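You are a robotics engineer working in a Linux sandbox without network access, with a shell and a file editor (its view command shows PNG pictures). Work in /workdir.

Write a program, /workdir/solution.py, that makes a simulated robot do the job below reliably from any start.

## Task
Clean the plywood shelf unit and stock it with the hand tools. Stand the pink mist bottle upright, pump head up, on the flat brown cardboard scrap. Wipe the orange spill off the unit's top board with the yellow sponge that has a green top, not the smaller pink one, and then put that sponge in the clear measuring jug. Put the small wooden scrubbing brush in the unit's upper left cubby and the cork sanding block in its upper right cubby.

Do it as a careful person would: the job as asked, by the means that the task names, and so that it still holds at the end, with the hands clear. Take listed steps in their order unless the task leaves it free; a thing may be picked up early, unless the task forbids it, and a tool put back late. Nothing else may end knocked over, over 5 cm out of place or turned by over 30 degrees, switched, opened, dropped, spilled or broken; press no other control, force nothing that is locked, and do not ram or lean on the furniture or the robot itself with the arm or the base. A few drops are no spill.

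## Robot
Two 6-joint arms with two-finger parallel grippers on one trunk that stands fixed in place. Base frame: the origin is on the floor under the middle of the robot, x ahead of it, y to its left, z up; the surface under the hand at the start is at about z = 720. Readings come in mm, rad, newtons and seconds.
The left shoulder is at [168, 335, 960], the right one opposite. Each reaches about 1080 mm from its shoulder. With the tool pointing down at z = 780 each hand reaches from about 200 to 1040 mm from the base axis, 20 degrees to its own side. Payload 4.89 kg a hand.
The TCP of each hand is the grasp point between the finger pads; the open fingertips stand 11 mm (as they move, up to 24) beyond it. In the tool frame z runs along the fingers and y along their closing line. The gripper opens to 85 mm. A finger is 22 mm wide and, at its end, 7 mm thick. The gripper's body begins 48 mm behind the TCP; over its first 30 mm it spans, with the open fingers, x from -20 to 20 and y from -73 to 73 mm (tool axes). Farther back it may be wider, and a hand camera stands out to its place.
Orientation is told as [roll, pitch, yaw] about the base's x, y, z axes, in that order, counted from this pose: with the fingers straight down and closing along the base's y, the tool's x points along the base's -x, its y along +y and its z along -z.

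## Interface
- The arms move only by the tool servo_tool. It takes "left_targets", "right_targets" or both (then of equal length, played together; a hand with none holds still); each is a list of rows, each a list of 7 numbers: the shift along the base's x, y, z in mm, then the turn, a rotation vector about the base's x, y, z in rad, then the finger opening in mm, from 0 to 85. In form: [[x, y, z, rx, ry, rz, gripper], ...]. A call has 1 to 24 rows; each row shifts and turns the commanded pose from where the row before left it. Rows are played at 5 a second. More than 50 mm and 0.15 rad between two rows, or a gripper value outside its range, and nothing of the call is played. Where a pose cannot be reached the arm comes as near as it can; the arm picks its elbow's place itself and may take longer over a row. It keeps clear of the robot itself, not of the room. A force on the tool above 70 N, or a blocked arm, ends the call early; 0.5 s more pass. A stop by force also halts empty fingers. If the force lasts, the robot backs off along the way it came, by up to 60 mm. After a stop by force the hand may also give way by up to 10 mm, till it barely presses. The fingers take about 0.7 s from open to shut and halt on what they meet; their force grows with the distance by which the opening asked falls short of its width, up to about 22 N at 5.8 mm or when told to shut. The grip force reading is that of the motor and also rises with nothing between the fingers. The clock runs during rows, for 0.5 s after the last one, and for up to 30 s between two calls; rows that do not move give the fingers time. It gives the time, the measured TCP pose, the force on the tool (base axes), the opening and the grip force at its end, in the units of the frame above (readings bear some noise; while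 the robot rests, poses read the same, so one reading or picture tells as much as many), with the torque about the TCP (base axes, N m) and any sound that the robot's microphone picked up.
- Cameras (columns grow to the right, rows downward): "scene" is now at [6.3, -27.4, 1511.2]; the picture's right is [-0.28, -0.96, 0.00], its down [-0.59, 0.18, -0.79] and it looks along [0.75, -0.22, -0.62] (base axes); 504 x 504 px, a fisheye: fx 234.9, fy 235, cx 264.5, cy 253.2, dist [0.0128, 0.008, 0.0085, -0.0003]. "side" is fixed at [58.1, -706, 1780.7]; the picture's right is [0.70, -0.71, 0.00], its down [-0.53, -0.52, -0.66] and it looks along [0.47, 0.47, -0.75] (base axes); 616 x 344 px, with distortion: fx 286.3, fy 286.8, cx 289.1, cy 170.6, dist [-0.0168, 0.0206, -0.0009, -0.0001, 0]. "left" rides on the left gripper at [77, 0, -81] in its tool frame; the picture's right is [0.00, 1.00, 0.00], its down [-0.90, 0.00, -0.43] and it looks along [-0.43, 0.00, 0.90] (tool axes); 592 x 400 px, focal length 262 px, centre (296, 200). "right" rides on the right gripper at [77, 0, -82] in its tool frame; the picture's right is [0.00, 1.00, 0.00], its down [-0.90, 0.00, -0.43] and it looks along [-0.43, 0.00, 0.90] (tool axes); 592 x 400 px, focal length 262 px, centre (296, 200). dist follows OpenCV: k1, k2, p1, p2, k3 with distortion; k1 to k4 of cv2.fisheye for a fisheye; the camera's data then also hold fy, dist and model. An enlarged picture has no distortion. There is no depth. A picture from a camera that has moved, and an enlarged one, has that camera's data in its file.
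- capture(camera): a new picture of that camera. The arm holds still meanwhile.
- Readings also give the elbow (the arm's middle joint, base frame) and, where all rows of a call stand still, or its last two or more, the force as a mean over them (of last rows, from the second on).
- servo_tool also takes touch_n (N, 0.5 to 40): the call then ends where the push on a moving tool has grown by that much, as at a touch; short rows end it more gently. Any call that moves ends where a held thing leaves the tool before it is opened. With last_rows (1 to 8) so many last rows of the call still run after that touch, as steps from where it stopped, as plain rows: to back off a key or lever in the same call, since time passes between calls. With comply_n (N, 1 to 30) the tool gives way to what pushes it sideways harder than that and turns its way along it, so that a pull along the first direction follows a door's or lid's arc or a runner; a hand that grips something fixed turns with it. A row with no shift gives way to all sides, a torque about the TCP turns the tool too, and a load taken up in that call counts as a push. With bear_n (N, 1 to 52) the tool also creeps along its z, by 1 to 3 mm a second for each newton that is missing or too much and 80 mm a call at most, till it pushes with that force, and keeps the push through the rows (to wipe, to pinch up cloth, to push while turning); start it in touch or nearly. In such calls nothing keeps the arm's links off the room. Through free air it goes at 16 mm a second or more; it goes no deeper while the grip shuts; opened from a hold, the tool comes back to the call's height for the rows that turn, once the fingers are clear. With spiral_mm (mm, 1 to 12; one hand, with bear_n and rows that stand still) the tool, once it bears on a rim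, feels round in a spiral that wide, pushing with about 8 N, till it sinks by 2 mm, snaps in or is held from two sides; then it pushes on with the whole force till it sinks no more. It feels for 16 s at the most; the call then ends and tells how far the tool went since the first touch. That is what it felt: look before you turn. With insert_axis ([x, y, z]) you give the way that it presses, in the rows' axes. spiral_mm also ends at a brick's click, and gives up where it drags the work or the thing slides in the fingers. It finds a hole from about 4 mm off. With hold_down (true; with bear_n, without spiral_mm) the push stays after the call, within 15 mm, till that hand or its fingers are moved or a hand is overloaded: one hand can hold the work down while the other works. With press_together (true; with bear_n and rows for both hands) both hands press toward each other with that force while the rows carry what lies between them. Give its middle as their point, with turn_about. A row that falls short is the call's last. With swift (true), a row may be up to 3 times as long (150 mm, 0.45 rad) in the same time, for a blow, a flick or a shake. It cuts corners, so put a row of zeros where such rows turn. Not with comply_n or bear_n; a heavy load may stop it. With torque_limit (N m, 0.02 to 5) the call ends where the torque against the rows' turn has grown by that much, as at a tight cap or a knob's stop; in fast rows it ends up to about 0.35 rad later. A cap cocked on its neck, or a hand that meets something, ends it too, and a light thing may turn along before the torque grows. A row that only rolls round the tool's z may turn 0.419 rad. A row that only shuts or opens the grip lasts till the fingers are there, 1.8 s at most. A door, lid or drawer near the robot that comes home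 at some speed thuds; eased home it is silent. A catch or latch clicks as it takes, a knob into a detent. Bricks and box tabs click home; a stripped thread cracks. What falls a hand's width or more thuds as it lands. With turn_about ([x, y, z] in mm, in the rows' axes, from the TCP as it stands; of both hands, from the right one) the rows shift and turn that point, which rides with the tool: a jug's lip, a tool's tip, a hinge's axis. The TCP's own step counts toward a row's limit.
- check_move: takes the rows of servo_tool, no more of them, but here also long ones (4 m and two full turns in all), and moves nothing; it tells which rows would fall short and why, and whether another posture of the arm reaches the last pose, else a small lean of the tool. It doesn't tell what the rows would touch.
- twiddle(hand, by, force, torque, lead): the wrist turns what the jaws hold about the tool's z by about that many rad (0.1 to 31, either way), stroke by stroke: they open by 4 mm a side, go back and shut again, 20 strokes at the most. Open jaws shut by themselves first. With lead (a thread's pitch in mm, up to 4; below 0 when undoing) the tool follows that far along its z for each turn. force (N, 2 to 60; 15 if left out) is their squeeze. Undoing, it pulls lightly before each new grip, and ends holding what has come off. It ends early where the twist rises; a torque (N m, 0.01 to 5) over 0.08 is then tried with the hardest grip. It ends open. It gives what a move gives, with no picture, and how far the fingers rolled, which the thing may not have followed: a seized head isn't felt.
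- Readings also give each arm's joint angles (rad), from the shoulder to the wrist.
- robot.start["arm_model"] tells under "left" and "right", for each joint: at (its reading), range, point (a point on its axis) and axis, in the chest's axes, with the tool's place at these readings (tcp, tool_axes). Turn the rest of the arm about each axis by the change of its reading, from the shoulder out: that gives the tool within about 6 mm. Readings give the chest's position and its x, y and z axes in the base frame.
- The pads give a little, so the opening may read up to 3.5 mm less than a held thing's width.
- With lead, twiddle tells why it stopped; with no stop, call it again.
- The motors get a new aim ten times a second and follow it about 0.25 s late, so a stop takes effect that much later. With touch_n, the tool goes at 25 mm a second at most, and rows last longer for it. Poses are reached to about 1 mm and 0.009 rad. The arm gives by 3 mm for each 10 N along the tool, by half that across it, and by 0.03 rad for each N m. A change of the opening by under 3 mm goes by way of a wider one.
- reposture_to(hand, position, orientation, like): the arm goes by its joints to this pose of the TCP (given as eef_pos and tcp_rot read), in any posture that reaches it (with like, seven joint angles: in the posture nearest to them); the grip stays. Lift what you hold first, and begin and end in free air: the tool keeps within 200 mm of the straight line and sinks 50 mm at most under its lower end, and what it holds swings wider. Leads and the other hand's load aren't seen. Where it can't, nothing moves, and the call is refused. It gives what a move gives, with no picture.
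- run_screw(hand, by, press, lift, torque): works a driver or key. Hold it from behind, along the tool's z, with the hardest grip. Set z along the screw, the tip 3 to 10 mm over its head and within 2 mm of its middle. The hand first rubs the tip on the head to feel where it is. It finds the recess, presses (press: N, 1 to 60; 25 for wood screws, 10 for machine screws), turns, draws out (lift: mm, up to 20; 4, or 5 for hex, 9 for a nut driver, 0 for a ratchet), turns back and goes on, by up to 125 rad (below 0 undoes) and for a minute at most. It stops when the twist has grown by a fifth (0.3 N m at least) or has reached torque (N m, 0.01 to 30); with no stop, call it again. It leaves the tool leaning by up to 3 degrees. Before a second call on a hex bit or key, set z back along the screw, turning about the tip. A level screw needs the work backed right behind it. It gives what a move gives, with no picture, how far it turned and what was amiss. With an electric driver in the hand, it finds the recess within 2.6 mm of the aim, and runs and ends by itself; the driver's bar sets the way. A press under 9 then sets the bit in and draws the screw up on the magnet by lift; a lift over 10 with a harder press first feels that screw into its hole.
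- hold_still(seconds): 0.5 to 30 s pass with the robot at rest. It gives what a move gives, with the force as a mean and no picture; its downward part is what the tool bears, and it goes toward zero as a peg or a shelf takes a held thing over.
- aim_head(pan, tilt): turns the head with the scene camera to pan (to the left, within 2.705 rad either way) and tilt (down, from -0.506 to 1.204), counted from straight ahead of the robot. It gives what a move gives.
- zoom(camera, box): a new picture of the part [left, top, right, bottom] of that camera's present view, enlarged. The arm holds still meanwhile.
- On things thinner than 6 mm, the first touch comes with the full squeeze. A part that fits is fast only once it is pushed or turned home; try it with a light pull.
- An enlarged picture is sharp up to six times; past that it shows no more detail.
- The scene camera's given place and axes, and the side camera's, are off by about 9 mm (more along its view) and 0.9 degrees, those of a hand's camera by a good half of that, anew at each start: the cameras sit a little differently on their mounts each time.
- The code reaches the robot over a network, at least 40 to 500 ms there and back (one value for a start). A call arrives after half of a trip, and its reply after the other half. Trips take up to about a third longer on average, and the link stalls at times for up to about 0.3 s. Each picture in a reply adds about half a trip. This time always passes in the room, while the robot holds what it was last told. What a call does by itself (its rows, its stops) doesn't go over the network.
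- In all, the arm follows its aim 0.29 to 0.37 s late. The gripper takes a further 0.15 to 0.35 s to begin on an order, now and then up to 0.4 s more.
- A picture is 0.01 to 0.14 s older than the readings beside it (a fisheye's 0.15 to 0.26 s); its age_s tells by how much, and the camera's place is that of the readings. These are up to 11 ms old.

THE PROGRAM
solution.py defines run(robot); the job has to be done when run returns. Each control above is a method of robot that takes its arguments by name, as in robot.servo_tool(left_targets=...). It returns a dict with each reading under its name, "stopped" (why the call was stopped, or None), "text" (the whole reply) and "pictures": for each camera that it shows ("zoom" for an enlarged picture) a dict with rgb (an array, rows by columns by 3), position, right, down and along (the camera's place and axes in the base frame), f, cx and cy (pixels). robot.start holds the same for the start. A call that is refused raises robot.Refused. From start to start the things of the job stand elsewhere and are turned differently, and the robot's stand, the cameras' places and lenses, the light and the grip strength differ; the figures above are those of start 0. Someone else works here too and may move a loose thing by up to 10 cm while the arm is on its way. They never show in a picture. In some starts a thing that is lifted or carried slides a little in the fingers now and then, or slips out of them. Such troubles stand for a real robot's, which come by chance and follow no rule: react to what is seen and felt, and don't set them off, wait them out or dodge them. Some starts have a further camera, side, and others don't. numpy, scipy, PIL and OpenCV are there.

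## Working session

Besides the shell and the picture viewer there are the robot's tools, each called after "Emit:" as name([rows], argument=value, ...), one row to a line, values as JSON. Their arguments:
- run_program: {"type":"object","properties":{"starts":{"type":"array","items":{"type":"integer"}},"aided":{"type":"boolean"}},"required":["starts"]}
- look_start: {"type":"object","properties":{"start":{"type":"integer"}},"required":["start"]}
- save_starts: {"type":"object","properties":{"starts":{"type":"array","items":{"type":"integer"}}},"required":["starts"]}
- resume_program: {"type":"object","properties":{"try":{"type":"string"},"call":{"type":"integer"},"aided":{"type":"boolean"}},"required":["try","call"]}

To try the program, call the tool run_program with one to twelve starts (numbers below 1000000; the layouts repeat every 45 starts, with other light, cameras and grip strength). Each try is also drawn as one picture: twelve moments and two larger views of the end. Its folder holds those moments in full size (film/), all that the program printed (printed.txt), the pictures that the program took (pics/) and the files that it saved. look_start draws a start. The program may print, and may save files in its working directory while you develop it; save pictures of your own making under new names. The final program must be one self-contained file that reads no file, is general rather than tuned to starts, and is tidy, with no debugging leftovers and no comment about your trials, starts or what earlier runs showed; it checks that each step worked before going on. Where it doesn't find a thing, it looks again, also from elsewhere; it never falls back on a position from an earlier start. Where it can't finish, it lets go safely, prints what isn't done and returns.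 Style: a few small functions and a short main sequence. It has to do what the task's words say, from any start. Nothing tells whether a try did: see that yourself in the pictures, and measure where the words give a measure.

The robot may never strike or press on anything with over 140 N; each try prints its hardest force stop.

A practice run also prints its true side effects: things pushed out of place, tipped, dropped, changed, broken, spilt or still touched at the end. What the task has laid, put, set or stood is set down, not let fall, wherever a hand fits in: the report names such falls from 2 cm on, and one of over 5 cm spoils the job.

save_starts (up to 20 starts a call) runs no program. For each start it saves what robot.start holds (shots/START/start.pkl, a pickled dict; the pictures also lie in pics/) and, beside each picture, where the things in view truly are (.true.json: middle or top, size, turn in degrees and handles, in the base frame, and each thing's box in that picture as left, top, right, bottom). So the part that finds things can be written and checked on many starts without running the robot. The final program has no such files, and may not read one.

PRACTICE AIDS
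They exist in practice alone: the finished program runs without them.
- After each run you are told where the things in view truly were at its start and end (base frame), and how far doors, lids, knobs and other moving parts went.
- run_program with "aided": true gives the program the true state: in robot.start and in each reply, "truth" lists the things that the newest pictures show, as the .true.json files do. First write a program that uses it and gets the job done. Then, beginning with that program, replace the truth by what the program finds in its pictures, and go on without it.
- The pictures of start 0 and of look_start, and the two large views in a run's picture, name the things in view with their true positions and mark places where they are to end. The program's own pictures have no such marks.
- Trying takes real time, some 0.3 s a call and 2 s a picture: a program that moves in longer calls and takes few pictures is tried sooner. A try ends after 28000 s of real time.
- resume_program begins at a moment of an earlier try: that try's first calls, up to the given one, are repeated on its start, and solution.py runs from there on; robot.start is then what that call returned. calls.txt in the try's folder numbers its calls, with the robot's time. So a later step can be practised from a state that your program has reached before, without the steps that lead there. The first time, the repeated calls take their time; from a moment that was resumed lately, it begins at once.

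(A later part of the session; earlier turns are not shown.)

```bash
cd /workdir; cat parts/00_head.py parts/10_view.py parts/20_unit.py parts/30_things.py
```

```text
"""Clean the plywood shelf unit and stock it with the hand tools.

Lengths are in mm, angles in rad, places in the robot's base frame unless a frame is named.
"""
from collections import namedtuple
from contextlib import suppress
from functools import lru_cache, partial
from itertools import islice, product

import cv2
import numpy as np
from scipy.optimize import least_squares, minimize
from scipy.spatial.transform import Rotation

X, Y, Z = np.eye(3)
TABLE = 720.0


class Trouble(Exception):
    """A step could not be done."""


# ---------------------------------------------------------------- geometry

def turn(vector):
    return cv2.Rodrigues(np.asarray(vector, float))[0]


def turn_vector(axes):
    return Rotation.from_matrix(axes).as_rotvec()


def level(heading):
    return np.array([np.cos(heading), np.sin(heading), 0.0])


def bearing(vector):
    return np.arctan2(vector[1], vector[0])


def wrapped(angle, period=2 * np.pi):
    return (angle + period / 2) % period - period / 2


def grid(*values):
    """All combinations of the given values, one to a row."""
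    return np.stack(np.meshgrid(*values, indexing="ij"), -1).reshape(-1, len(values)).astype(float)


class Pose(namedtuple("Pose", "at axes")):
    """A frame: its origin, and its axes as columns."""

    @classmethod
    def flat(cls, x, y, z, heading):
        return cls(np.array([x, y, z], float), turn(Z * heading))

    @property
    def heading(self):
        return bearing(self.axes[:, 0])

    def place(self, points):
        return np.asarray(points, float) @ self.axes.T + self.at

    def local(self, points):
        return (np.asarray(points, float) - self.at) @ self.axes

    def moved(self, shift):
        return Pose(self.at + shift, self.axes)

    def then(self, other):
        return Pose(self.place(other.at), self.axes @ other.axes)

    def inverse(self):
        return Pose(-self.at @ self.axes, self.axes.T)
# ---------------------------------------------------------------- pictures

# A pixel's tones: how pale it is, how much more red than green, and how much more green than blue.
# They are taken on a logarithmic scale, stretched toward white, where cameras wash colours out.
TONES = np.float32([[1 / 3, 1, 0], [1 / 3, -1, 1], [1 / 3, 0, -1]])


class View:
    """A picture with its camera. `mount` is the camera's shift and turn from where it is said to be."""

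    def __init__(self, picture, mount):
        self.picture, self.mount = picture, mount
        self.rgb = picture["rgb"].astype(np.float32)
        self.grey = self.rgb.mean(2)
        smooth = blurred(self.rgb, 0.8)
        self.tones = np.log((smooth + 12) / (340 - smooth)) @ TONES
        axes = np.column_stack([picture[k] for k in ("right", "down", "along")])
        self.given = Pose(np.array(picture["position"], float), axes)

    @property
    def pose(self):
        return self.given.then(Pose(self.mount[:3], turn(self.mount[3:])))

    def project(self, points):
        x, y, z = np.moveaxis(self.pose.local(points), -1, 0)
        lens = self.picture
        if lens.get("model") == "fisheye":
            off = np.hypot(x, y) + 1e-9
            angle = np.arctan2(off, z)
            scale = angle * np.polyval([*lens["dist"][::-1], 1], angle ** 2) / off
        else:
            scale = 1 / np.maximum(z, 1e-3)
        return np.stack([lens["cx"] - 0.5 + lens["f"] * x * scale,
                         lens["cy"] - 0.5 + lens.get("fy", lens["f"]) * y * scale], -1)

    def hide(self, balls):
        """Blank the tones of the pixels that these balls cover."""
        depths = self.pose.local(balls[:, :3])[:, 2]
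        for pixel, depth, radius in zip(self.project(balls[:, :3]), depths, balls[:, 3]):
            if depth > 30:
                size = int(self.picture["f"] * (radius + 4) / depth)
                cv2.circle(self.tones, (int(pixel[0]), int(pixel[1])), size, (np.nan,) * 3, -1)


def sample(image, pixels, outside=0.0):
    """The image's values at an array of pixels of any shape."""
    flat = np.clip(pixels, -9, 9999).reshape(-1, 2).astype(np.float32)
    padded = np.pad(flat, ((0, 1024 - len(flat) % 1024), (0, 0))).reshape(-1, 1024, 2)
    values = cv2.remap(image, padded, None, cv2.INTER_LINEAR, borderValue=(outside,) * 4)
    return values.reshape(-1, *image.shape[2:])[:len(flat)].reshape(pixels.shape[:-1] + image.shape[2:])


def blurred(image, sigma):
    return cv2.GaussianBlur(image, (0, 0), sigma)
# ---------------------------------------------------------------- the shelf unit
# Its frame lies under the middle of its front: x into the unit, y to the left, z as in the base frame.

INNER, OUTER, DEPTH, DIVIDER = 194.0, 212.0, 285.0, (-13.5, 4.5)
SHELF, CEILING, BOARD, CROWN = 949.0, 1110.0, 1117.0, 1182.0
CUBBIES = {"left": (DIVIDER[1], INNER), "right": (-INNER, DIVIDER[0])}
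# What the hand keeps clear of. Surfaces that things lie on count as lower than they are, so that it may come near.
SUNK = 7.0
UNIT_BOXES = [
    ((0, -OUTER, TABLE), (DEPTH, OUTER, SHELF - SUNK)),
    ((0, INNER, TABLE), (DEPTH, OUTER, CROWN)),
    ((0, -OUTER, TABLE), (DEPTH, -INNER, CROWN)),
    ((DEPTH - 8, -OUTER, TABLE), (DEPTH, OUTER, CROWN)),
    ((0, DIVIDER[0], SHELF), (DEPTH, DIVIDER[1], CEILING)),
    ((0, -INNER, CEILING), (DEPTH, INNER, BOARD - SUNK)),
    ((0, INNER - 18, CEILING - 23), (DEPTH, INNER, CEILING)),
    ((0, -INNER, CEILING - 23), (DEPTH, 18 - INNER, CEILING)),
    ((-25, -INNER, TABLE), (0, 40, TABLE + 70)),
]
# Edges of the pale plywood against something darker: the two ends, and the way to the pale side.
UNIT_EDGES = [
    ((0, OUTER, 760), (0, OUTER, 1168), -Y), ((0, INNER, 990), (0, INNER, 1080), Y),
    ((0, INNER, 1128), (0, INNER, 1168), Y), ((0, 38, 760), (0, 38, 920), Y),
    ((0, DIVIDER[0], 957), (0, DIVIDER[0], 1102), Y), ((0, DIVIDER[1], 957), (0, DIVIDER[1], 1102), -Y),
    ((0, 12, SHELF), (0, 115, SHELF), -Z), ((0, -186, SHELF), (0, -21, SHELF), -Z),
    ((0, -186, 929), (0, 29, 929), Z), ((0, 25, BOARD), (0, 140, BOARD), -Z),
    ((0, 12, CEILING), (0, 168, CEILING), Z), ((0, -168, CEILING), (0, -21, CEILING), Z),
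    ((0, 40, TABLE), (0, 204, TABLE), Z), ((281, -170, 1174), (281, 170, 1174), -Z),
    ((15, OUTER, 1175), (270, OUTER, 1175), -Y), ((15, -OUTER, CROWN), (270, -OUTER, CROWN), Y),
]


def unit_pattern():
    """Points in and around the unit, and how pale each should look."""
    parts = [(grid([0], [70, 120, 170], [770, 830, 890]), 1.0),
             (grid([0], [203], np.linspace(780, 1160, 6)), 1.0),
             (grid([0], np.linspace(-170, 170, 7), [939]), 1.0),
             (grid([0], [-4.5], [990, 1030, 1070]), 1.0),
             (grid([60, 200], [-130, 0, 130], [BOARD]), 0.5),
             (grid([60, 140], [-100, 70], [SHELF]), 0.5),
             (grid([0], [-100, -30], [900]), 0.2),
             (grid([0], [-245, 245], np.linspace(760, 1100, 5)), 0.0),
             (grid([-60], np.linspace(-180, 180, 5), [TABLE]), 0.0),
             (grid([DEPTH], [-130, 0, 130], [CROWN + 35]), 0.0)]
    return np.vstack([p for p, _ in parts]), np.concatenate([[v] * len(p) for p, v in parts])


def match_unit(view):
    """The place of the unit that best explains the pale wood in a wide picture, and how well."""
    points, pale = unit_pattern()
    pale = (pale - pale.mean()) / np.linalg.norm(pale - pale.mean())
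    wood = np.sqrt(view.grey) * np.clip(1.5 + 15 * (view.rgb[..., 0] - view.rgb[..., 2]) / (view.grey + 9), 0, 1)

    def best(places, sigma):
        cos, sin = np.cos(places[:, 2:]), np.sin(places[:, 2:])
        x = places[:, :1] + cos * points[:, 0] - sin * points[:, 1]
        y = places[:, 1:2] + sin * points[:, 0] + cos * points[:, 1]
        seen = sample(blurred(wood, sigma), view.project(np.stack([x, y, 0 * x + points[:, 2]], -1)))
        seen -= seen.mean(1, keepdims=True)
        fit = seen @ pale / (np.linalg.norm(seen, axis=1) + 3)
        return places[fit.argmax()], fit.max()

    far, way, skew = grid(np.arange(600, 1400, 25), np.arange(-1.5, 1.5, 0.025), np.arange(-0.8, 0.81, 0.16)).T
    place, fit = best(np.column_stack([far * np.cos(way), far * np.sin(way), way + skew]), 2.5)
    for step, sigma in ((8, 1.2), (3, 0.7)):
        steps = np.arange(-5, 6) * step
        place, fit = best(place + grid(steps, steps, steps / 200), sigma)
    return place, fit


def edge_marks(view, unit, reach):
    """The unit's edges in a view, sought within `reach` mm: model points, their pixels, and the edges' normals."""
    points, along, pale = [], [], []
    for a, b, side in UNIT_EDGES:
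        if a[0] == 0 or view.pose.at[2] > CROWN + 60:
            count = int(np.linalg.norm(np.subtract(b, a)) / 10)
            points += list(np.linspace(a, b, count))
            along += [np.subtract(b, a) / count / 10] * count
            pale += [side] * count
    points = np.array(points)
    pixels, ahead, aside = (view.project(unit.place(points + shift)) for shift in (0, along, pale))
    ahead, aside = ahead - pixels, aside - pixels
    normals = ahead[:, ::-1] * [1, -1] / (np.linalg.norm(ahead, axis=1, keepdims=True) + 1e-9)
    normals *= np.sign(np.sum(normals * aside, 1, keepdims=True))
    per_mm = view.picture["f"] / np.linalg.norm(unit.place(points) - view.pose.at, axis=1)
    shifts = np.maximum(reach * per_mm, 2.0)[:, None] * np.linspace(-1, 1, 41)
    rays = pixels[:, None] + shifts[..., None] * normals[:, None]
    grey = blurred(view.grey, 0.7)
    rise = sample(grey, rays + 0.7 * normals[:, None], np.nan) - sample(grey, rays - 0.7 * normals[:, None], np.nan)
    peak = np.nan_to_num(rise).argmax(1)
    good = np.isfinite(rise).all(1) & (peak % 40 > 0) & (np.nan_to_num(rise).max(1) > 10)
    return points[good], rays[np.arange(len(peak)), peak][good], normals[good]


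def fit_unit(views, place, mounts):
    """Fit the unit's place and the cameras' mounts (changed in place) to the unit's edges in all views."""
    spread = np.array([6, 6, 6, 0.012, 0.012, 0.012])

    def misses(values):
        for mount, value in zip(mounts, values[3:].reshape(-1, 6)):
            mount[:] = value * spread
        unit = Pose.flat(values[0], values[1], 0, values[2] / 200)
        return np.concatenate([np.sum((view.project(unit.place(points)) - pixels) * normals, 1)
                               for view, (points, pixels, normals) in zip(views, marks)] + [values[3:] * 0.8])

    values = np.concatenate([place * [1, 1, 200], *[mount / spread for mount in mounts]])
    for reach, slack in ((16, 3), (9, 1.5), (5, 1), (3, 0.7)):
        marks = [edge_marks(view, Pose.flat(values[0], values[1], 0, values[2] / 200), reach) for view in views]
        values = least_squares(misses, values, loss="soft_l1", f_scale=slack, max_nfev=15).x
    agreeing = np.abs(misses(values)[:-6 * len(mounts)][-len(marks[-1][0]):]) < 1.5
    return values[:3] / [1, 1, 200], int(agreeing.sum())
# ---------------------------------------------------------------- the loose things
# A thing's frame lies in its middle, x along it. The bottle's x points to its foot, the jug's to its handle.

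SIZES = {"bottle": (101, 35, 35), "block": (110, 62, 30), "brush": (95, 36, 34), "sponge": (94, 65, 32),
         "cardboard": (110, 70, 4), "jug": (120, 120, 145)}
SOFT = {"sponge": 22}  # how far the fingers close on things that give
PARTS = {name: [((0, 0, 0), size)] for name, size in SIZES.items()}
PARTS["bottle"] += [((-71, 0, 0), (41, 24, 24))]
PARTS["jug"] = [((14, 0, 0), (173, 30, 145)), ((0, 0, 0), (120, 85, 145)), ((0, 0, 0), (85, 120, 145))]
FLAT, ON_END, ON_SIDE = np.eye(3), turn(Y * np.pi / 2), turn(X * np.pi / 2)
ATTITUDES = {"bottle": (FLAT, ON_END), "sponge": (FLAT, ON_END, ON_SIDE), "block": (FLAT, ON_SIDE, ON_END)}


def slab(length, width, corner, heights):
    """Points around a rectangle with round corners, at each of the heights."""
    angles = (np.arange(24) + 0.5) * np.pi / 12
    ways = np.column_stack([np.cos(angles), np.sin(angles)])
    rim = np.sign(ways) * [length / 2 - corner, width / 2 - corner] + ways * corner
    return np.vstack([np.column_stack([rim, np.full(24, z)]) for z in heights])


# The shape of what shows in a thing's colour; of the brush that's its wooden back.
SHAPES = {"bottle": slab(35, 35, 4, [-49.5, 49.5]) @ ON_END.T, "block": slab(110, 62, 3, [-14.5, 14.5]),
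          "brush": slab(94, 35, 11, [-2, 16]), "sponge": slab(94, 65, 7, [-15.5, 15.5]),
          "cardboard": slab(110, 70, 0.5, [-2, 2]),
          "jug": np.vstack([slab(120, 120, 60, [72.5]), slab(96, 96, 48, [-70])])}
# How the tones of each stuff differ from those of what lies around it.
STUFFS = {"nothing": (0, 0, 0), "pink": (0.3, 0.1, -0.27), "tan": (1.2, 0.2, 0.36), "green": (0.9, -0.59, 0.28),
          "yellow": (1.3, -0.02, 0.85), "brown": (0.6, -0.01, 0.15), "haze": (0.75, -0.11, -0.09),
          "sunlit tan": (2.3, 0.05, 0.22)}
MADE_OF = {"bottle": ["pink"], "block": ["tan", "sunlit tan"], "brush": ["tan", "sunlit tan"],
           "sponge": ["green", "yellow"], "cardboard": ["brown"], "jug": ["haze"]}


def stands(pose):
    return abs(pose.axes[2, 0]) > 0.7


def height_of(name, axes):
    return np.abs(axes[2]) @ SIZES[name]


def level_under(name, pose):
    """The height of what a thing at this pose rests on."""
    return min((TABLE, SHELF, BOARD), key=lambda z: abs(pose.at[2] - height_of(name, pose.axes) / 2 - z))


def faces(name, pose):
    """The poses in which a thing fills the same space."""
    count = {"bottle": 4 if stands(pose) else 1, "jug": 1}.get(name, 2)
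    return [Pose(pose.at, turn(Z * 2 * np.pi * k / count) @ pose.axes) for k in range(count)]


def apart(a, b):
    """How far the ends of a thing are from each other in two poses."""
    return np.linalg.norm(a.at - b.at) + 45 * np.linalg.norm(turn_vector(b.axes @ a.axes.T))
```

```bash
cd /workdir; cat parts/35_finding.py parts/40_arm.py
```

```text
# ---------------------------------------------------------------- finding things in a picture

def tinted(view, name):
    """The picture as one weighted sum of its tones, which is about 1 higher on the thing than around it."""
    spread = np.array([0.35, 0.07, 0.07])
    return view.tones @ np.float32(np.linalg.pinv([STUFFS[stuff] / spread for stuff in MADE_OF[name]]).sum(1) / spread)


def resembles(name, steps):
    """Whether steps in tone are more like those of the thing's stuff than like any other."""
    misfits = np.linalg.norm((steps[..., None, :] - np.array(list(STUFFS.values()))) / [0.7, 0.06, 0.075], axis=-1)
    return np.isin(list(STUFFS), MADE_OF[name])[misfits.argmin(-1)]


def outline(view, shape, pose):
    """Points of a shape spread evenly along its outline in a view, their pixels, and the outward normals there."""
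    pixels = view.project(pose.place(shape))
    ring = cv2.convexHull(pixels.astype(np.float32), returnPoints=False)[:, 0]
    ring = np.append(ring, ring[0])
    sides = np.diff(pixels[ring], axis=0)
    run = np.append(0, np.cumsum(np.linalg.norm(sides, axis=1)))
    marks = (np.arange(60) + 0.5) / 60 * run[-1]
    points = np.column_stack([np.interp(marks, run, column) for column in shape[ring].T])
    normals = sides[np.searchsorted(run, marks) - 1][:, ::-1] * [1, -1]
    return points, view.project(pose.place(points)), normals / (np.linalg.norm(normals, axis=1, keepdims=True) + 1e-9)


def steps_across(image, pixels, normals):
    return sample(image, pixels - 2.2 * normals, np.nan) - sample(image, pixels + 2.2 * normals, np.nan)


def fit_outline(view, image, shape, pose, reaches, trust=0.0):
    """Shift and turn a shape on its level till its outline lies on the image's edges; `trust` holds it back."""
    def shifted(values):
        return Pose(pose.at + [values[0], values[1], 0], turn(Z * values[2] / 45) @ pose.axes)

    per_mm, slides = view.picture["f"] / np.linalg.norm(pose.at - view.pose.at), np.linspace(-1, 1, 33)
    moved = np.zeros(3)
    for reach in reaches:
        points, pixels, normals = outline(view, shape, pose)
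        shifts = slides * max(reach * per_mm, 2.5)
        steps = np.nan_to_num(steps_across(image, pixels[:, None] + shifts[:, None] * normals[:, None], normals[:, None]))
        peaks = (steps >= np.roll(steps, 1, 1)) & (steps >= np.roll(steps, -1, 1)) & (np.abs(slides) < 1)
        merits = peaks * (np.minimum(steps, 0.7) - 0.15 * np.abs(slides))
        misses, merit = shifts[merits.argmax(1)], np.maximum(merits.max(1), 0)
        slopes = np.column_stack([np.sum((view.project(shifted(unit).place(points)) - pixels) * normals, 1)
                                  for unit in np.eye(3)])
        values = np.zeros(3)
        for slack in (1, 0.5, 0.25, 0.25):
            weighted = slopes.T * merit / (1 + ((misses - slopes @ values) / (slack * shifts[-1])) ** 2)
            values = np.linalg.solve(weighted @ slopes + (0.05 * per_mm ** 2 + trust) * np.eye(3),
                                     weighted @ misses - trust * moved)
        pose, moved = shifted(values), moved + values
    return pose


def agreement(view, image, name, pose):
    """How well a thing's outline and stuff show in a view, from 0 to 1; what is out of sight counts against it."""
    _, pixels, normals = outline(view, SHAPES[name], pose)
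    steps, around = steps_across(image, pixels, normals), sample(view.tones, pixels + 4 * normals, np.nan)
    seen = np.isfinite(steps + around[:, 0])
    if seen.mean() < 0.4 or view.pose.local(pose.at)[2] < 60:
        return 0.0
    inside = sample(view.tones, pixels.mean(0) + np.multiply.outer([0.3, 0.55, 0.8], pixels[seen] - pixels.mean(0)), np.nan)
    filled = resembles(name, inside - np.median(around[seen], axis=0)).mean()
    return np.clip(steps[seen] / 0.5, 0, 1).mean() * min(1, filled / 0.6) * min(1, seen.mean() + 0.1)


def likely_places(view, name, attitude, spots):
    """Of the spots, those over which the view shows a patch of about the thing's size and stuff."""
    places = spots + Z * height_of(name, attitude) / 2
    places = places[np.isfinite(sample(view.tones, view.project(places), np.nan)[:, 0])]
    if not len(places):
        return
    ring = np.array([level(angle) for angle in np.arange(12) * np.pi / 6])
    spans = np.sort(np.abs(attitude[:2]) @ SIZES[name])
    inner, outer = (sample(view.tones, view.project(places[:, None] + ring * radius), np.nan)
                    for radius in (0.3 * spans[0], 0.6 * spans[1] + 15))
    around = np.nan_to_num(np.ma.median(np.ma.masked_invalid(outer), axis=1).filled(0))[:, None]
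    contrast = resembles(name, inner - around).mean(1) - 0.5 * resembles(name, outer - around).mean(1)
    for _ in range(8):
        if contrast.max() > 0.4:
            near = np.linalg.norm(places - places[contrast.argmax()], axis=1) < 45
            yield places[near & (contrast > 0.8 * contrast.max())].mean(0)
            contrast[near] = 0
# ---------------------------------------------------------------- the arms

UPPER_ARM, FOREARM, WRIST_ASIDE, WRIST_AHEAD, TOOL = 425.0, 392.0, 134.0, 100.0, 242.0
FINGERS_DOWN = np.diag([-1.0, 1.0, -1.0])
CAMERA, GAZE = np.array([77.0, 0.0, -81.0]), np.array([-0.26, 0.0, 0.966])
GAZES_PAST = [np.array([-0.1, y, 0.83]) for y in (0.55, -0.55)]  # the camera's lines of sight beside a held thing
REST = np.array([-0.1, -0.22, 0.8, 0.58, np.pi / 2, 0.0])
TRUNK = [(Pose.flat(0, 0, 1200, 0), np.array([55, 55, 400])), (Pose.flat(0, 0, 755, 0), np.array([160, 560, 45]))]


def tool_axes(heading, lean, camera_over=True):
    """Fingers that lean from straight down toward a heading and close on a level line."""
    return turn(Z * heading) @ turn(-Y * lean) @ turn(Z * np.pi * camera_over) @ FINGERS_DOWN


def fingertip(opening):
    """How far the fingertips stand beyond the TCP."""
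    return np.sqrt(57.5 ** 2 - (opening / 2 - 5.7) ** 2) - 33


@lru_cache
def hand_balls(opening):
    """Balls (x, y, z, radius) that fill the gripper and its camera, in the tool frame."""
    half, tip = opening / 2, fingertip(opening)
    knuckle = (half + 25.5, tip - 51)
    links = [((half + 4, tip - 4), (half + 4, tip - 32), 7.5, 4), ((half + 8.5, tip - 11), (half + 9, tip - 38), 5, 5),
             ((half + 10, tip - 40), knuckle, 7, 6.5), (knuckle, (62, -80), 7, 7),
             ((half + 7.5, tip - 44), (13, -77), 13, 6.5), ((8, -62), (48, -82), 2, 13)]
    balls = [(x, side * y, z, radius) for start, end, wide, radius in links
             for y, z in np.linspace(start, end, 5) for x in (-wide, wide) for side in (-1, 1)]
    balls += [(0, 0, z, 40) for z in (-112, -135, -160, -190)] + [(55, 0, -110, 12)]
    balls += [(x, y, z, 17) for y in (-7, 7) for x, z in ((-42, -90), (-42, -105), (81.5, -92))]
    return np.array(balls, float)


def laden(name, grip):
    """Balls that fill the hand and a thing that it holds."""
    radius = min(SIZES[name]) / 2
    spans = [np.linspace(radius - size / 2, size / 2 - radius, int(size / radius) - 1) for size in SIZES[name]]
    middles = grip.local(grid(*spans))
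    return np.vstack([hand_balls(wide_for(name)), np.column_stack([middles, np.full(len(middles), radius)])])


def wide_for(name):
    return min(85, SIZES[name][1] + 18)


def gaps(balls, boxes):
    """Each ball's distance from the nearest of the boxes (pose, half size); below zero inside one."""
    middles, axes, halves = map(np.array, zip(*[(pose.at, pose.axes, half) for pose, half in boxes]))
    beyond = np.abs((balls[:, :3] - middles[:, None]) @ axes) - halves[:, None]
    apart = np.sqrt((np.maximum(beyond, 0) ** 2).sum(-1)) + np.minimum(beyond.max(-1), 0)
    return apart.min(0) - balls[:, 3]


def ball_gap(some, others):
    apart = np.linalg.norm(some[:, None, :3] - others[:, :3], axis=-1)
    return (apart - some[:, None, 3] - others[:, 3]).min()


def placed(pose, balls):
    return np.column_stack([pose.place(balls[:, :3]), balls[:, 3]])


class Arm:
    """One arm: its kinematics, its latest readings and its plain moves."""

    def __init__(self, robot, name):
        model = robot.start["arm_model"][name]
        self.robot, self.name, self.side = robot, name, 1 if name == "right" else -1
        self.base = np.add(model["point"][0], robot.start["chest position"])
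        self.limits = np.delete(model["range"], 2, 0) + [0.03, -0.03]
        self.grip, self.held, self.trail = 85.0, None, []
        self.foot = np.array([[*(self.base - Z * drop), 80] for drop in (0, 90)])
        tool, links = self.frames(REST)
        self.resting_balls = np.vstack([links, self.foot, [[*tool.place([0, 0, z]), 90] for z in (-40, -130)]])
        self.note(robot.start)

    def note(self, reply):
        axes = Rotation.from_euler("xyz", reply[self.name + "_tcp_rot"]).as_matrix() @ FINGERS_DOWN
        self.pose = Pose(np.array(reply[self.name + "_eef_pos"]), axes)
        self.joints = np.delete(reply[self.name + "_joint angles"], 2)
        self.opening, self.force = reply[self.name + "_opening"], np.array(reply[self.name + "_ft_force"])
        self.squeeze = reply[self.name + "_grip_force"]
        return reply

    def frames(self, joints):
        """The tool's pose and the balls that fill the arm's links."""
        pan, shoulder, elbow, nod, tip, roll = joints
        ahead = level(self.side * pan)
        left = np.array([-ahead[1], ahead[0], 0.0])

        def tilted(angle):
            return np.cos(angle) * Z + np.sin(angle) * ahead

        inward, link = self.side * left, tilted(shoulder + elbow - nod + np.pi / 2)
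        bend = self.base + UPPER_ARM * tilted(shoulder)
        end = bend + FOREARM * tilted(shoulder + elbow)
        wrist = end + WRIST_ASIDE * inward + WRIST_AHEAD * link
        z = inward * np.cos(tip) - tilted(shoulder + elbow - nod) * np.sin(tip)
        x = -link * np.cos(roll) - np.cross(z, link) * np.sin(self.side * roll)
        balls = np.array([(*(a + (b - a) * step / (count - 1)), radius) for a, b, count, radius in (
            (self.base + 138 * inward, bend + 138 * inward, 5, 62), (bend, end, 7, 48), (end, end + 134 * inward, 3, 48),
            (wrist - 125 * link, wrist, 3, 45), (wrist, wrist - 20 * z, 2, 45)) for step in range(count)])
        return Pose(wrist + TOOL * z, np.column_stack([x, np.cross(z, x), z])), balls

    def solve(self, pose):
        """The joint angles for a tool pose, elbow up, or None."""
        x, _, z = pose.axes.T
        wrist = pose.at - TOOL * z - self.base
        far = np.hypot(*wrist[:2])
        if far < WRIST_ASIDE + 60:
            return None
        heading = bearing(wrist) - self.side * np.arcsin(WRIST_ASIDE / far)
        ahead, slope = level(heading), np.arctan2(-z @ level(heading), -z[2])
        link = np.cos(slope) * ahead - np.sin(slope) * Z
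        out, up = (wrist - WRIST_AHEAD * link) @ ahead, wrist[2] - WRIST_AHEAD * link[2]
        cosine = (out ** 2 + up ** 2 - UPPER_ARM ** 2 - FOREARM ** 2) / (2 * UPPER_ARM * FOREARM)
        if abs(cosine) > 0.975:
            return None
        elbow = np.arccos(cosine)
        shoulder = np.arctan2(out, up) - np.arctan2(FOREARM * np.sin(elbow), UPPER_ARM + FOREARM * cosine)
        joints = np.array([self.side * heading, shoulder, elbow, shoulder + elbow - slope,
                           np.arccos(self.side * z @ level(heading + np.pi / 2)),
                           self.side * np.arctan2(-x @ np.cross(z, link), -x @ link)])
        inside = np.all((joints > self.limits[:, 0]) & (joints < self.limits[:, 1])) and np.sin(joints[4]) > 0.3
        return joints if inside else None

    def rows(self, poses):
        return {self.name + "_targets": [[*map(float, [*(b.at - a.at), *turn_vector(b.axes @ a.axes.T)]), float(self.grip)]
                                         for a, b in zip([self.pose] + poses, poses)]}

    def play(self, poses, **options):
        """Lead the tool through the poses, a row each; tells why it stopped early, if it did."""
        while poses:
            poses = between(self.pose, poses[0], 48) + poses[1:]
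            reply = self.note(self.robot.servo_tool(**self.rows(poses[:24]), **options))
            if reply["stopped"] or "out of reach" in reply["text"]:
                return reply["stopped"] or "out of reach"
            poses = poses[24:]
        return None

    def line(self, *goals, step=25, rest=1, **options):
        """Go straight from goal to goal."""
        poses = [self.pose]
        for goal in goals:
            poses += between(poses[-1], goal, step)
        self.trail += [self.pose, *goals[:-1]]
        return self.play(poses[1:] + poses[-1:] * rest, **options)

    def poses_on(self, route, step):
        """The rows' poses along a route of joint angles, easing in and out of every call."""
        fine = np.vstack([np.linspace(a, b, 40) for a, b in zip([self.joints] + route, route)])
        poses = [self.frames(joints)[0] for joints in fine]
        run = np.cumsum([0] + [rows_needed(a, b, step) for a, b in zip(poses, poses[1:])])
        calls, left = divmod(int(run[-1]) + 1, 21)
        steps = np.concatenate([[0.3, 0.7, *[1] * max(count - 2, 0), 0.7, 0.3, 0] for count in [21] * calls + [left]])
        marks = np.interp(np.cumsum(steps) / steps.sum() * run[-1], run, np.arange(len(fine)))
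        return [self.frames([np.interp(m, np.arange(len(fine)), c) for c in fine.T])[0] for m in marks]

    def can_follow(self, poses):
        some = poses[::-1][::len(poses) // 24 + 1][::-1]
        try:
            return "fall short" not in self.robot.check_move(**self.rows(some))["text"]
        except self.robot.Refused:
            return True

    def balls(self):
        """Balls that fill the hand and what it holds."""
        return hand_balls(85) if self.held is None else laden(*self.held)

    def feels_something(self):
        return self.squeeze > 4 and self.opening > 4

        self.grip = opening
        self.play([self.pose] * 5)


def rows_needed(a, b, step):
    return max(np.linalg.norm(b.at - a.at) / step, np.linalg.norm(turn_vector(b.axes @ a.axes.T)) / (step * 0.003))


def between(a, b, step):
    """Poses on the straight way from a to b, without a."""
    count, rotation = int(rows_needed(a, b, step)) + 1, turn_vector(b.axes @ a.axes.T)
    return [Pose(a.at + (b.at - a.at) * t, turn(rotation * t) @ a.axes) for t in np.arange(1, count + 1) / count]
```

```bash
cd /workdir; cat parts/50_cell.py parts/60_seeing.py
```

```text
# ---------------------------------------------------------------- the work cell: what is known, and safe travel

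CRUISE = TABLE + 150


class Cell:
    """The robot and what it has seen so far."""

    def __init__(self, robot):
        self.robot = robot
        self.arms = [Arm(robot, "left"), Arm(robot, "right")]
        self.mounts = {camera: np.zeros(6) for camera in ("scene", "left", "right")}
        self.unit, self.unit_views, self.things, self.spill = None, [], {}, None
        self.random = np.random.default_rng(0)

    def look(self, camera):
        view = View(self.robot.capture(camera=camera)["pictures"][camera], self.mounts[camera])
        for arm in self.arms:
            view.hide(placed(arm.pose, arm.balls() if arm.held else hand_balls(round(arm.opening))))
            view.hide(np.vstack([arm.frames(arm.joints)[1][:12], arm.foot]))
        return view

    def enlarge(self, camera, view, points):
        """An enlarged picture of that part of the camera's present view which holds the points."""
        pixels, (height, width) = view.project(points), view.grey.shape
        corners = np.clip([pixels.min(0) - 8, pixels.max(0) + 8], 0, [width - 1, height - 1])
        reply = self.robot.zoom(camera=camera, box=[int(value) for value in corners.ravel()])
        return View(reply["pictures"]["zoom"], self.mounts[camera])

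    def obstacles(self, but=None):
        boxes = [(self.unit.then(Pose(np.add(low, high) / 2, np.eye(3))), np.subtract(high, low) / 2)
                 for low, high in UNIT_BOXES]
        for name, pose in self.things.items():
            boxes += [(pose.then(Pose(np.array(at, float), np.eye(3))), np.array(size) / 2)
                      for at, size in PARTS[name] if name != but]
        return boxes + TRUNK

    def holder(self):
        return next((arm for arm in self.arms if arm.held), None)

    def arms_for(self, at):
        return sorted(self.arms, key=lambda arm: np.linalg.norm(at - arm.base))

    def other(self, arm):
        return self.arms[arm is self.arms[0]]

    def clearance(self, arm, joints, balls, boxes, floor=TABLE - SUNK):
        """The least gap between the room and an arm whose tool is filled by `balls`; links keep more distance."""
        tool, links = arm.frames(joints)
        hand = placed(tool, balls)
        bulk = np.vstack([hand[hand[:, 3] > 12], links[12:]])
        if (links[-2, :3] - arm.base) @ level(arm.side * joints[0]) < 130:
            return -np.inf
        return min(gaps(hand, boxes).min(), (hand[:, 2] - hand[:, 3]).min() - floor,
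                   gaps(links, boxes).min() - 12, (links[5:, 2] - links[5:, 3]).min() - max(floor, TABLE + 45),
                   ball_gap(bulk[:-8], links[5:12]) - 28, ball_gap(bulk, np.vstack([links[:5], arm.foot])) - 32,
                   ball_gap(np.vstack([bulk, links[:12]]), self.other(arm).resting_balls) - 30)

    def room_along(self, arm, poses, balls, boxes, step=30):
        """The least clearance on the straight way through the poses; -inf if the arm can't follow it."""
        least, last = np.inf, None
        for pose in poses[:1] + [pose for a, b in zip(poses, poses[1:]) for pose in between(a, b, step)]:
            joints = arm.solve(pose)
            if joints is None or last is not None and np.abs(joints - last).max() > 0.6:
                return -np.inf
            least, last = min(least, self.clearance(arm, joints, balls, boxes)), joints
            if least < 0:
                break
        return least

    def routes(self, arm, goal):
        """Lists of joint angles that lead to the goal well clear of everything."""
        balls, boxes = arm.balls(), self.obstacles()
        ends = [(arm.frames(joints)[0].at, self.clearance(arm, joints, balls, boxes, CRUISE))
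                for joints in (arm.joints, goal)]

        def clear(joints):
            at = arm.frames(joints)[0].at
            needed = min(25, *[gap - 3 + 0.15 * np.linalg.norm(at - end) for end, gap in ends])
            return self.clearance(arm, joints, balls, boxes, CRUISE) > needed

        def free(a, b):
            count = int(np.abs((b - a) * [25, 25, 18, 10, 8, 4]).sum()) + 2
            return all(clear(a + (b - a) * t) for t in self.random.permutation(np.linspace(0, 1, count)))

        if free(arm.joints, goal):
            yield [goal]
        for spread in np.linspace(0.1, 1.0, 500):
            vias = [np.clip(joints + spread * (self.random.normal(0, 0.5, 6) - 0.5 * np.eye(6)[1]),
                            np.maximum(arm.limits[:, 0], [-2, -0.7, 0.4, 0, 0.5, -3]),
                            np.minimum(arm.limits[:, 1], [2, 1.3, 2.5, 4, 2.6, 3]))
                    for joints in ([(arm.joints + goal) / 2] if self.random.random() < 0.6 else [arm.joints, goal])]
            if all(map(clear, vias)) and all(map(free, [arm.joints] + vias, vias + [goal])):
                yield vias + [goal]

    def travel(self, arm, goal):
        """Bring an arm to a pose or to joint angles, with the other arm out of the way."""
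        other = self.other(arm)
        if np.abs(other.joints - REST).max() > 0.1 and goal is not REST:
            self.travel(other, REST)
        joints = arm.solve(goal) if isinstance(goal, Pose) else goal
        for route in islice(self.routes(arm, joints), 0 if joints is None else 6):
            poses = arm.poses_on(route, 35 if arm.held else 45)
            if arm.can_follow(poses):
                arm.trail = []
                stopped = arm.play(poses)
                if stopped or np.abs(arm.joints - joints).max() > 0.15:
                    raise Trouble(f"the {arm.name} arm didn't arrive ({stopped})")
                return
        raise Trouble(f"the {arm.name} arm has no free way")

    def vantages(self, arm, target, distances, headings, leans, camera_over=(False,)):
        """Clear poses from which the arm's camera looks at a target; the earlier values given are preferred."""
        balls, boxes = arm.balls(), self.obstacles()
        for distance, gaze, *turned in ranked(distances, GAZES_PAST if arm.held else [GAZE], headings, leans, camera_over):
            axes = tool_axes(*turned)
            pose = Pose(target - axes @ (distance * gaze + CAMERA), axes)
            joints = arm.solve(pose)
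            if joints is not None and self.clearance(arm, joints, balls, boxes, CRUISE) > 20:
                sight = np.linspace([*pose.place(CAMERA), 0], [*target, 60], 12)
                if ball_gap(sight, np.vstack([arm.frames(joints)[1][:12], arm.foot, self.other(arm).foot])) > 0:
                    yield pose


def ranked(*options):
    """All combinations of the options, those with early entries first."""
    picks = sorted(product(*[range(len(values)) for values in options]), key=sum)
    return [[values[k] for values, k in zip(options, pick)] for pick in picks]


def either_way(middle, step, count):
    return [middle] + [middle + side * step * k for k in range(1, count + 1) for side in (1, -1)]


# ---------------------------------------------------------------- getting to know the cell

def note_unit(cell, view):
    """Refine the unit's place and the cameras' mounts with one more view of it; tells whether the view agrees."""
    place = np.array([*cell.unit.at[:2], cell.unit.heading])
    place, agreeing = fit_unit(cell.unit_views + [view], place, list(cell.mounts.values()))
    if agreeing < 40:
        return False
    cell.unit_views.append(view)
    cell.unit = Pose.flat(*place[:2], 0, place[2])
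    return True


def find_unit(cell):
    """Lift both arms out of the head camera's sight and find the shelf unit with it."""
    for arm in cell.arms:
        arm.play(arm.poses_on([REST], 45))
    pan = bearing(match_unit(cell.look("scene"))[0])
    for shift in either_way(0, 0.6, 2):
        cell.robot.aim_head(pan=float(pan + shift), tilt=0.6)
        cell.robot.hold_still(seconds=0.5)
        view = cell.look("scene")
        place, fit = match_unit(view)
        cell.unit = Pose.flat(*place[:2], 0, place[2])
        corners = cell.unit.place(grid([0, DEPTH], [-OUTER, OUTER], [TABLE, CROWN]))
        if fit > 0.7 and note_unit(cell, cell.enlarge("scene", view, corners)):
            return
    raise Trouble("the shelf unit wasn't found")


def measure_unit(cell, arm):
    """Look at the unit with the hand's camera from two sides of the hand, which also tells how that camera sits."""
    target = cell.unit.place([0, 0, 990])
    facing = cell.unit.heading + 0.6 * wrapped(bearing(target - arm.base) - cell.unit.heading)
    for leans, camera_over in (((1.3, 1.15, 1.0), True), ((0.8, 0.65, 0.95, 0.5), False)):
        for pose in cell.vantages(arm, target, (400, 340, 480, 580, 700), either_way(facing, 0.22, 3), leans, [camera_over]):
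            cell.travel(arm, pose)
            note_unit(cell, cell.look(arm.name))
            break
# ---------------------------------------------------------------- looking for things

# How the hand's camera looks at each level: distances, leans, and whether the camera is over the fingers.
OUTLOOKS = {TABLE: ((520, 450, 600, 380), (0.26, 0.45, 0.1, 0.65), [False]),
            SHELF: ((260, 300, 230, 350), (1.0, 1.15, 0.85, 1.3), [True]),
            BOARD: ((260, 300, 230, 350), (0.8, 0.95, 0.65, 1.1), [True])}
# Places in the unit's frame which, looked at in turn, show all that the job's things can lie on.
LOOKOUTS = [(-330, 200, TABLE), (-330, -330, TABLE), (60, 100, SHELF), (-330, -50, TABLE), (70, 0, BOARD),
            (60, -100, SHELF), (-420, 420, TABLE), (-420, -500, TABLE), (-150, 100, TABLE), (-150, -300, TABLE)]


def spots_in_sight(cell, name, view):
    """Places where a thing can rest and the view shows it well: on the table, and where the job takes it in the unit."""
    eye = cell.unit.local(view.pose.at)
    table = grid(np.arange(-600, -50, 10), np.arange(-640, 560, 10), [TABLE])
    table = table[(table[:, 0] < -130) | (table[:, 1] < OUTER)]
    shelves = grid(np.arange(0, 250, 10), np.arange(-170, 171, 10), [BOARD if name == "sponge" else SHELF])
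    front = eye + (shelves - eye) * eye[0] / (eye[0] - shelves[:, :1] - 1e-6)
    shelves = shelves[(np.abs(front[:, 1]) < INNER) & ((front[:, 2] < CEILING) | (name == "sponge"))]
    spots = np.vstack([table, shelves] if name in GRIPS else [table])
    far = np.linalg.norm(spots - eye, axis=1)
    return cell.unit.place(spots[(far < 720) & (eye[2] - spots[:, 2] > 0.35 * far)])


def sought(cell, name, view, image):
    """Poses of a thing fitted to the view's likely places, each with its score; lying flat is the most likely."""
    spots = spots_in_sight(cell, name, view)
    for attitude in ATTITUDES.get(name, [FLAT]):
        for at, heading in product(likely_places(view, name, attitude, spots), np.arange(4) * np.pi / 4):
            pose = fit_outline(view, image, SHAPES[name], Pose(at, turn(Z * heading) @ attitude), (25, 16, 10, 6, 3))
            yield agreement(view, image, name, pose) - 0.08 * (attitude is not FLAT), pose


def pointed(view, name, pose):
    """The pose turned so that the jug's handle, or a lying bottle's white head, is where the view shows it."""
    image, per_mm = np.nan_to_num(tinted(view, "jug")), view.picture["f"] / np.linalg.norm(pose.at - view.pose.at)
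    if name == "jug":
        image = np.clip(blurred(image, 2.2 * per_mm) - blurred(image, 7.7 * per_mm), -0.1, 0.2)
        part, count = [(72, 0, 48), (82, 0, 48), (92, 0, 42), (95, 0, 25), (95, 0, 5), (95, 0, -15)], 72
    else:
        part, count = grid([-58, -65, -72], [-5, 0, 5], [0]), 2 if name == "bottle" and not stands(pose) else 1
    poses = [Pose(pose.at, turn(Z * 2 * np.pi * k / count) @ pose.axes) for k in range(count)]
    return max(poses, key=lambda pose: sample(image, view.project(pose.place(part))).mean())


def locate(cell, name, view, expected=None):
    """A thing's pose as a view shows it, or None."""
    image = tinted(view, name)
    if expected:
        pose = fit_outline(view, image, SHAPES[name], expected, (12, 6, 3), trust=0.5)
        if agreement(view, image, name, pose) > 0.55:
            return pose
    score, pose = max(sought(cell, name, view, image), key=lambda scored: scored[0], default=(0, None))
    return pointed(view, name, pose) if score > (0.65 if name == "jug" else 0.76) else None


def shift_of(name, before, now):
    return min(apart(before, face) for face in faces(name, now)) if name in GRIPS else np.linalg.norm(now.at - before.at)


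def observe(cell, view, but=None):
    """Note the things that a view shows for the first time, or elsewhere than they were."""
    held = cell.holder().held[0] if cell.holder() else None
    for name in [name for name in SIZES if name not in (held, but)]:
        known = cell.things.get(name)
        if known is None or np.linalg.norm(spots_in_sight(cell, name, view) - known.at, axis=1).min(initial=99) < 80:
            found = locate(cell, name, view, known)
            if found and (known is None or shift_of(name, known, found) > 15):
                cell.things[name] = found


def look_again(cell, name, view):
    """Note a thing's pose from a view of where it's thought to be, and tell how far it's from there."""
    expected = cell.things.pop(name)
    found = locate(cell, name, view, expected)
    observe(cell, view, but=name)
    if found is None:
        return np.inf
    cell.things[name] = found
    return shift_of(name, expected, found)


def views_of(cell, target):
    """Views of a place in the unit's frame from a hand's camera, each from another side."""
    at, (distances, leans, camera_over) = cell.unit.place(target), OUTLOOKS[target[2]]
    for side, arm in product((0, 0.5, -0.5), [cell.holder()] if cell.holder() else cell.arms_for(at)):
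        pose = next(cell.vantages(arm, at, distances, either_way(cell.unit.heading + side, 0.35, 4), leans, camera_over), None)
        if pose:
            cell.travel(arm, pose)
            yield cell.look(arm.name)


def search(cell, *names):
    """Look from place after place till these things are found."""
    views = (view for target in LOOKOUTS for view in islice(views_of(cell, target), 1))
    while missing := [name for name in names if name not in cell.things]:
        view = next(views, None)
        if view is None:
            raise Trouble(f"the {' and the '.join(missing)} wasn't found")
        observe(cell, view)


def inspect(cell, name):
    """A thing's pose from a fresh look at it."""
    known = cell.things[name]
    for view in islice(views_of(cell, (*cell.unit.local(known.at)[:2], level_under(name, known))), 2):
        cell.things[name] = known
        if look_again(cell, name, view) < np.inf:
            break
    search(cell, name)
    return cell.things[name]


def spill_in(cell, view, low, high):
    """The orange points of the top board between two corners (unit frame); None if the view doesn't show that part."""
    points = grid(np.arange(12, 270, 3), np.arange(-177, 178, 3), [BOARD])
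    tones = sample(view.tones, view.project(cell.unit.place(points)), np.nan)
    inside = np.all((points[:, :2] >= low) & (points[:, :2] <= high), axis=1)
    if np.isfinite(tones[inside]).mean() < 0.9:
        return None
    _, redder, yellower = np.nan_to_num(tones - np.nanmedian(tones, axis=0)).T
    orange = blurred(np.minimum(yellower, 1.6 * redder).reshape(-1, 119), 1.2).ravel()
    return points[inside & (orange > 0.13), :2]


def green_in_jug(cell, view):
    """Whether the view shows the sponge's green or yellow low in the jug, through its mouth or its wall."""
    jug = cell.things["jug"]
    tones = sample(view.tones, view.project(jug.place(grid(*[np.arange(-32, 33, 4)] * 2, np.arange(-64, 21, 6)))), np.nan)
    around = np.nanmedian(sample(view.tones, view.project(jug.place(slab(220, 220, 110, [-72]))), np.nan), axis=0)
    _, redder, yellower = (tones - around).T
    return np.mean(yellower - redder > 0.3) > 0.15
```

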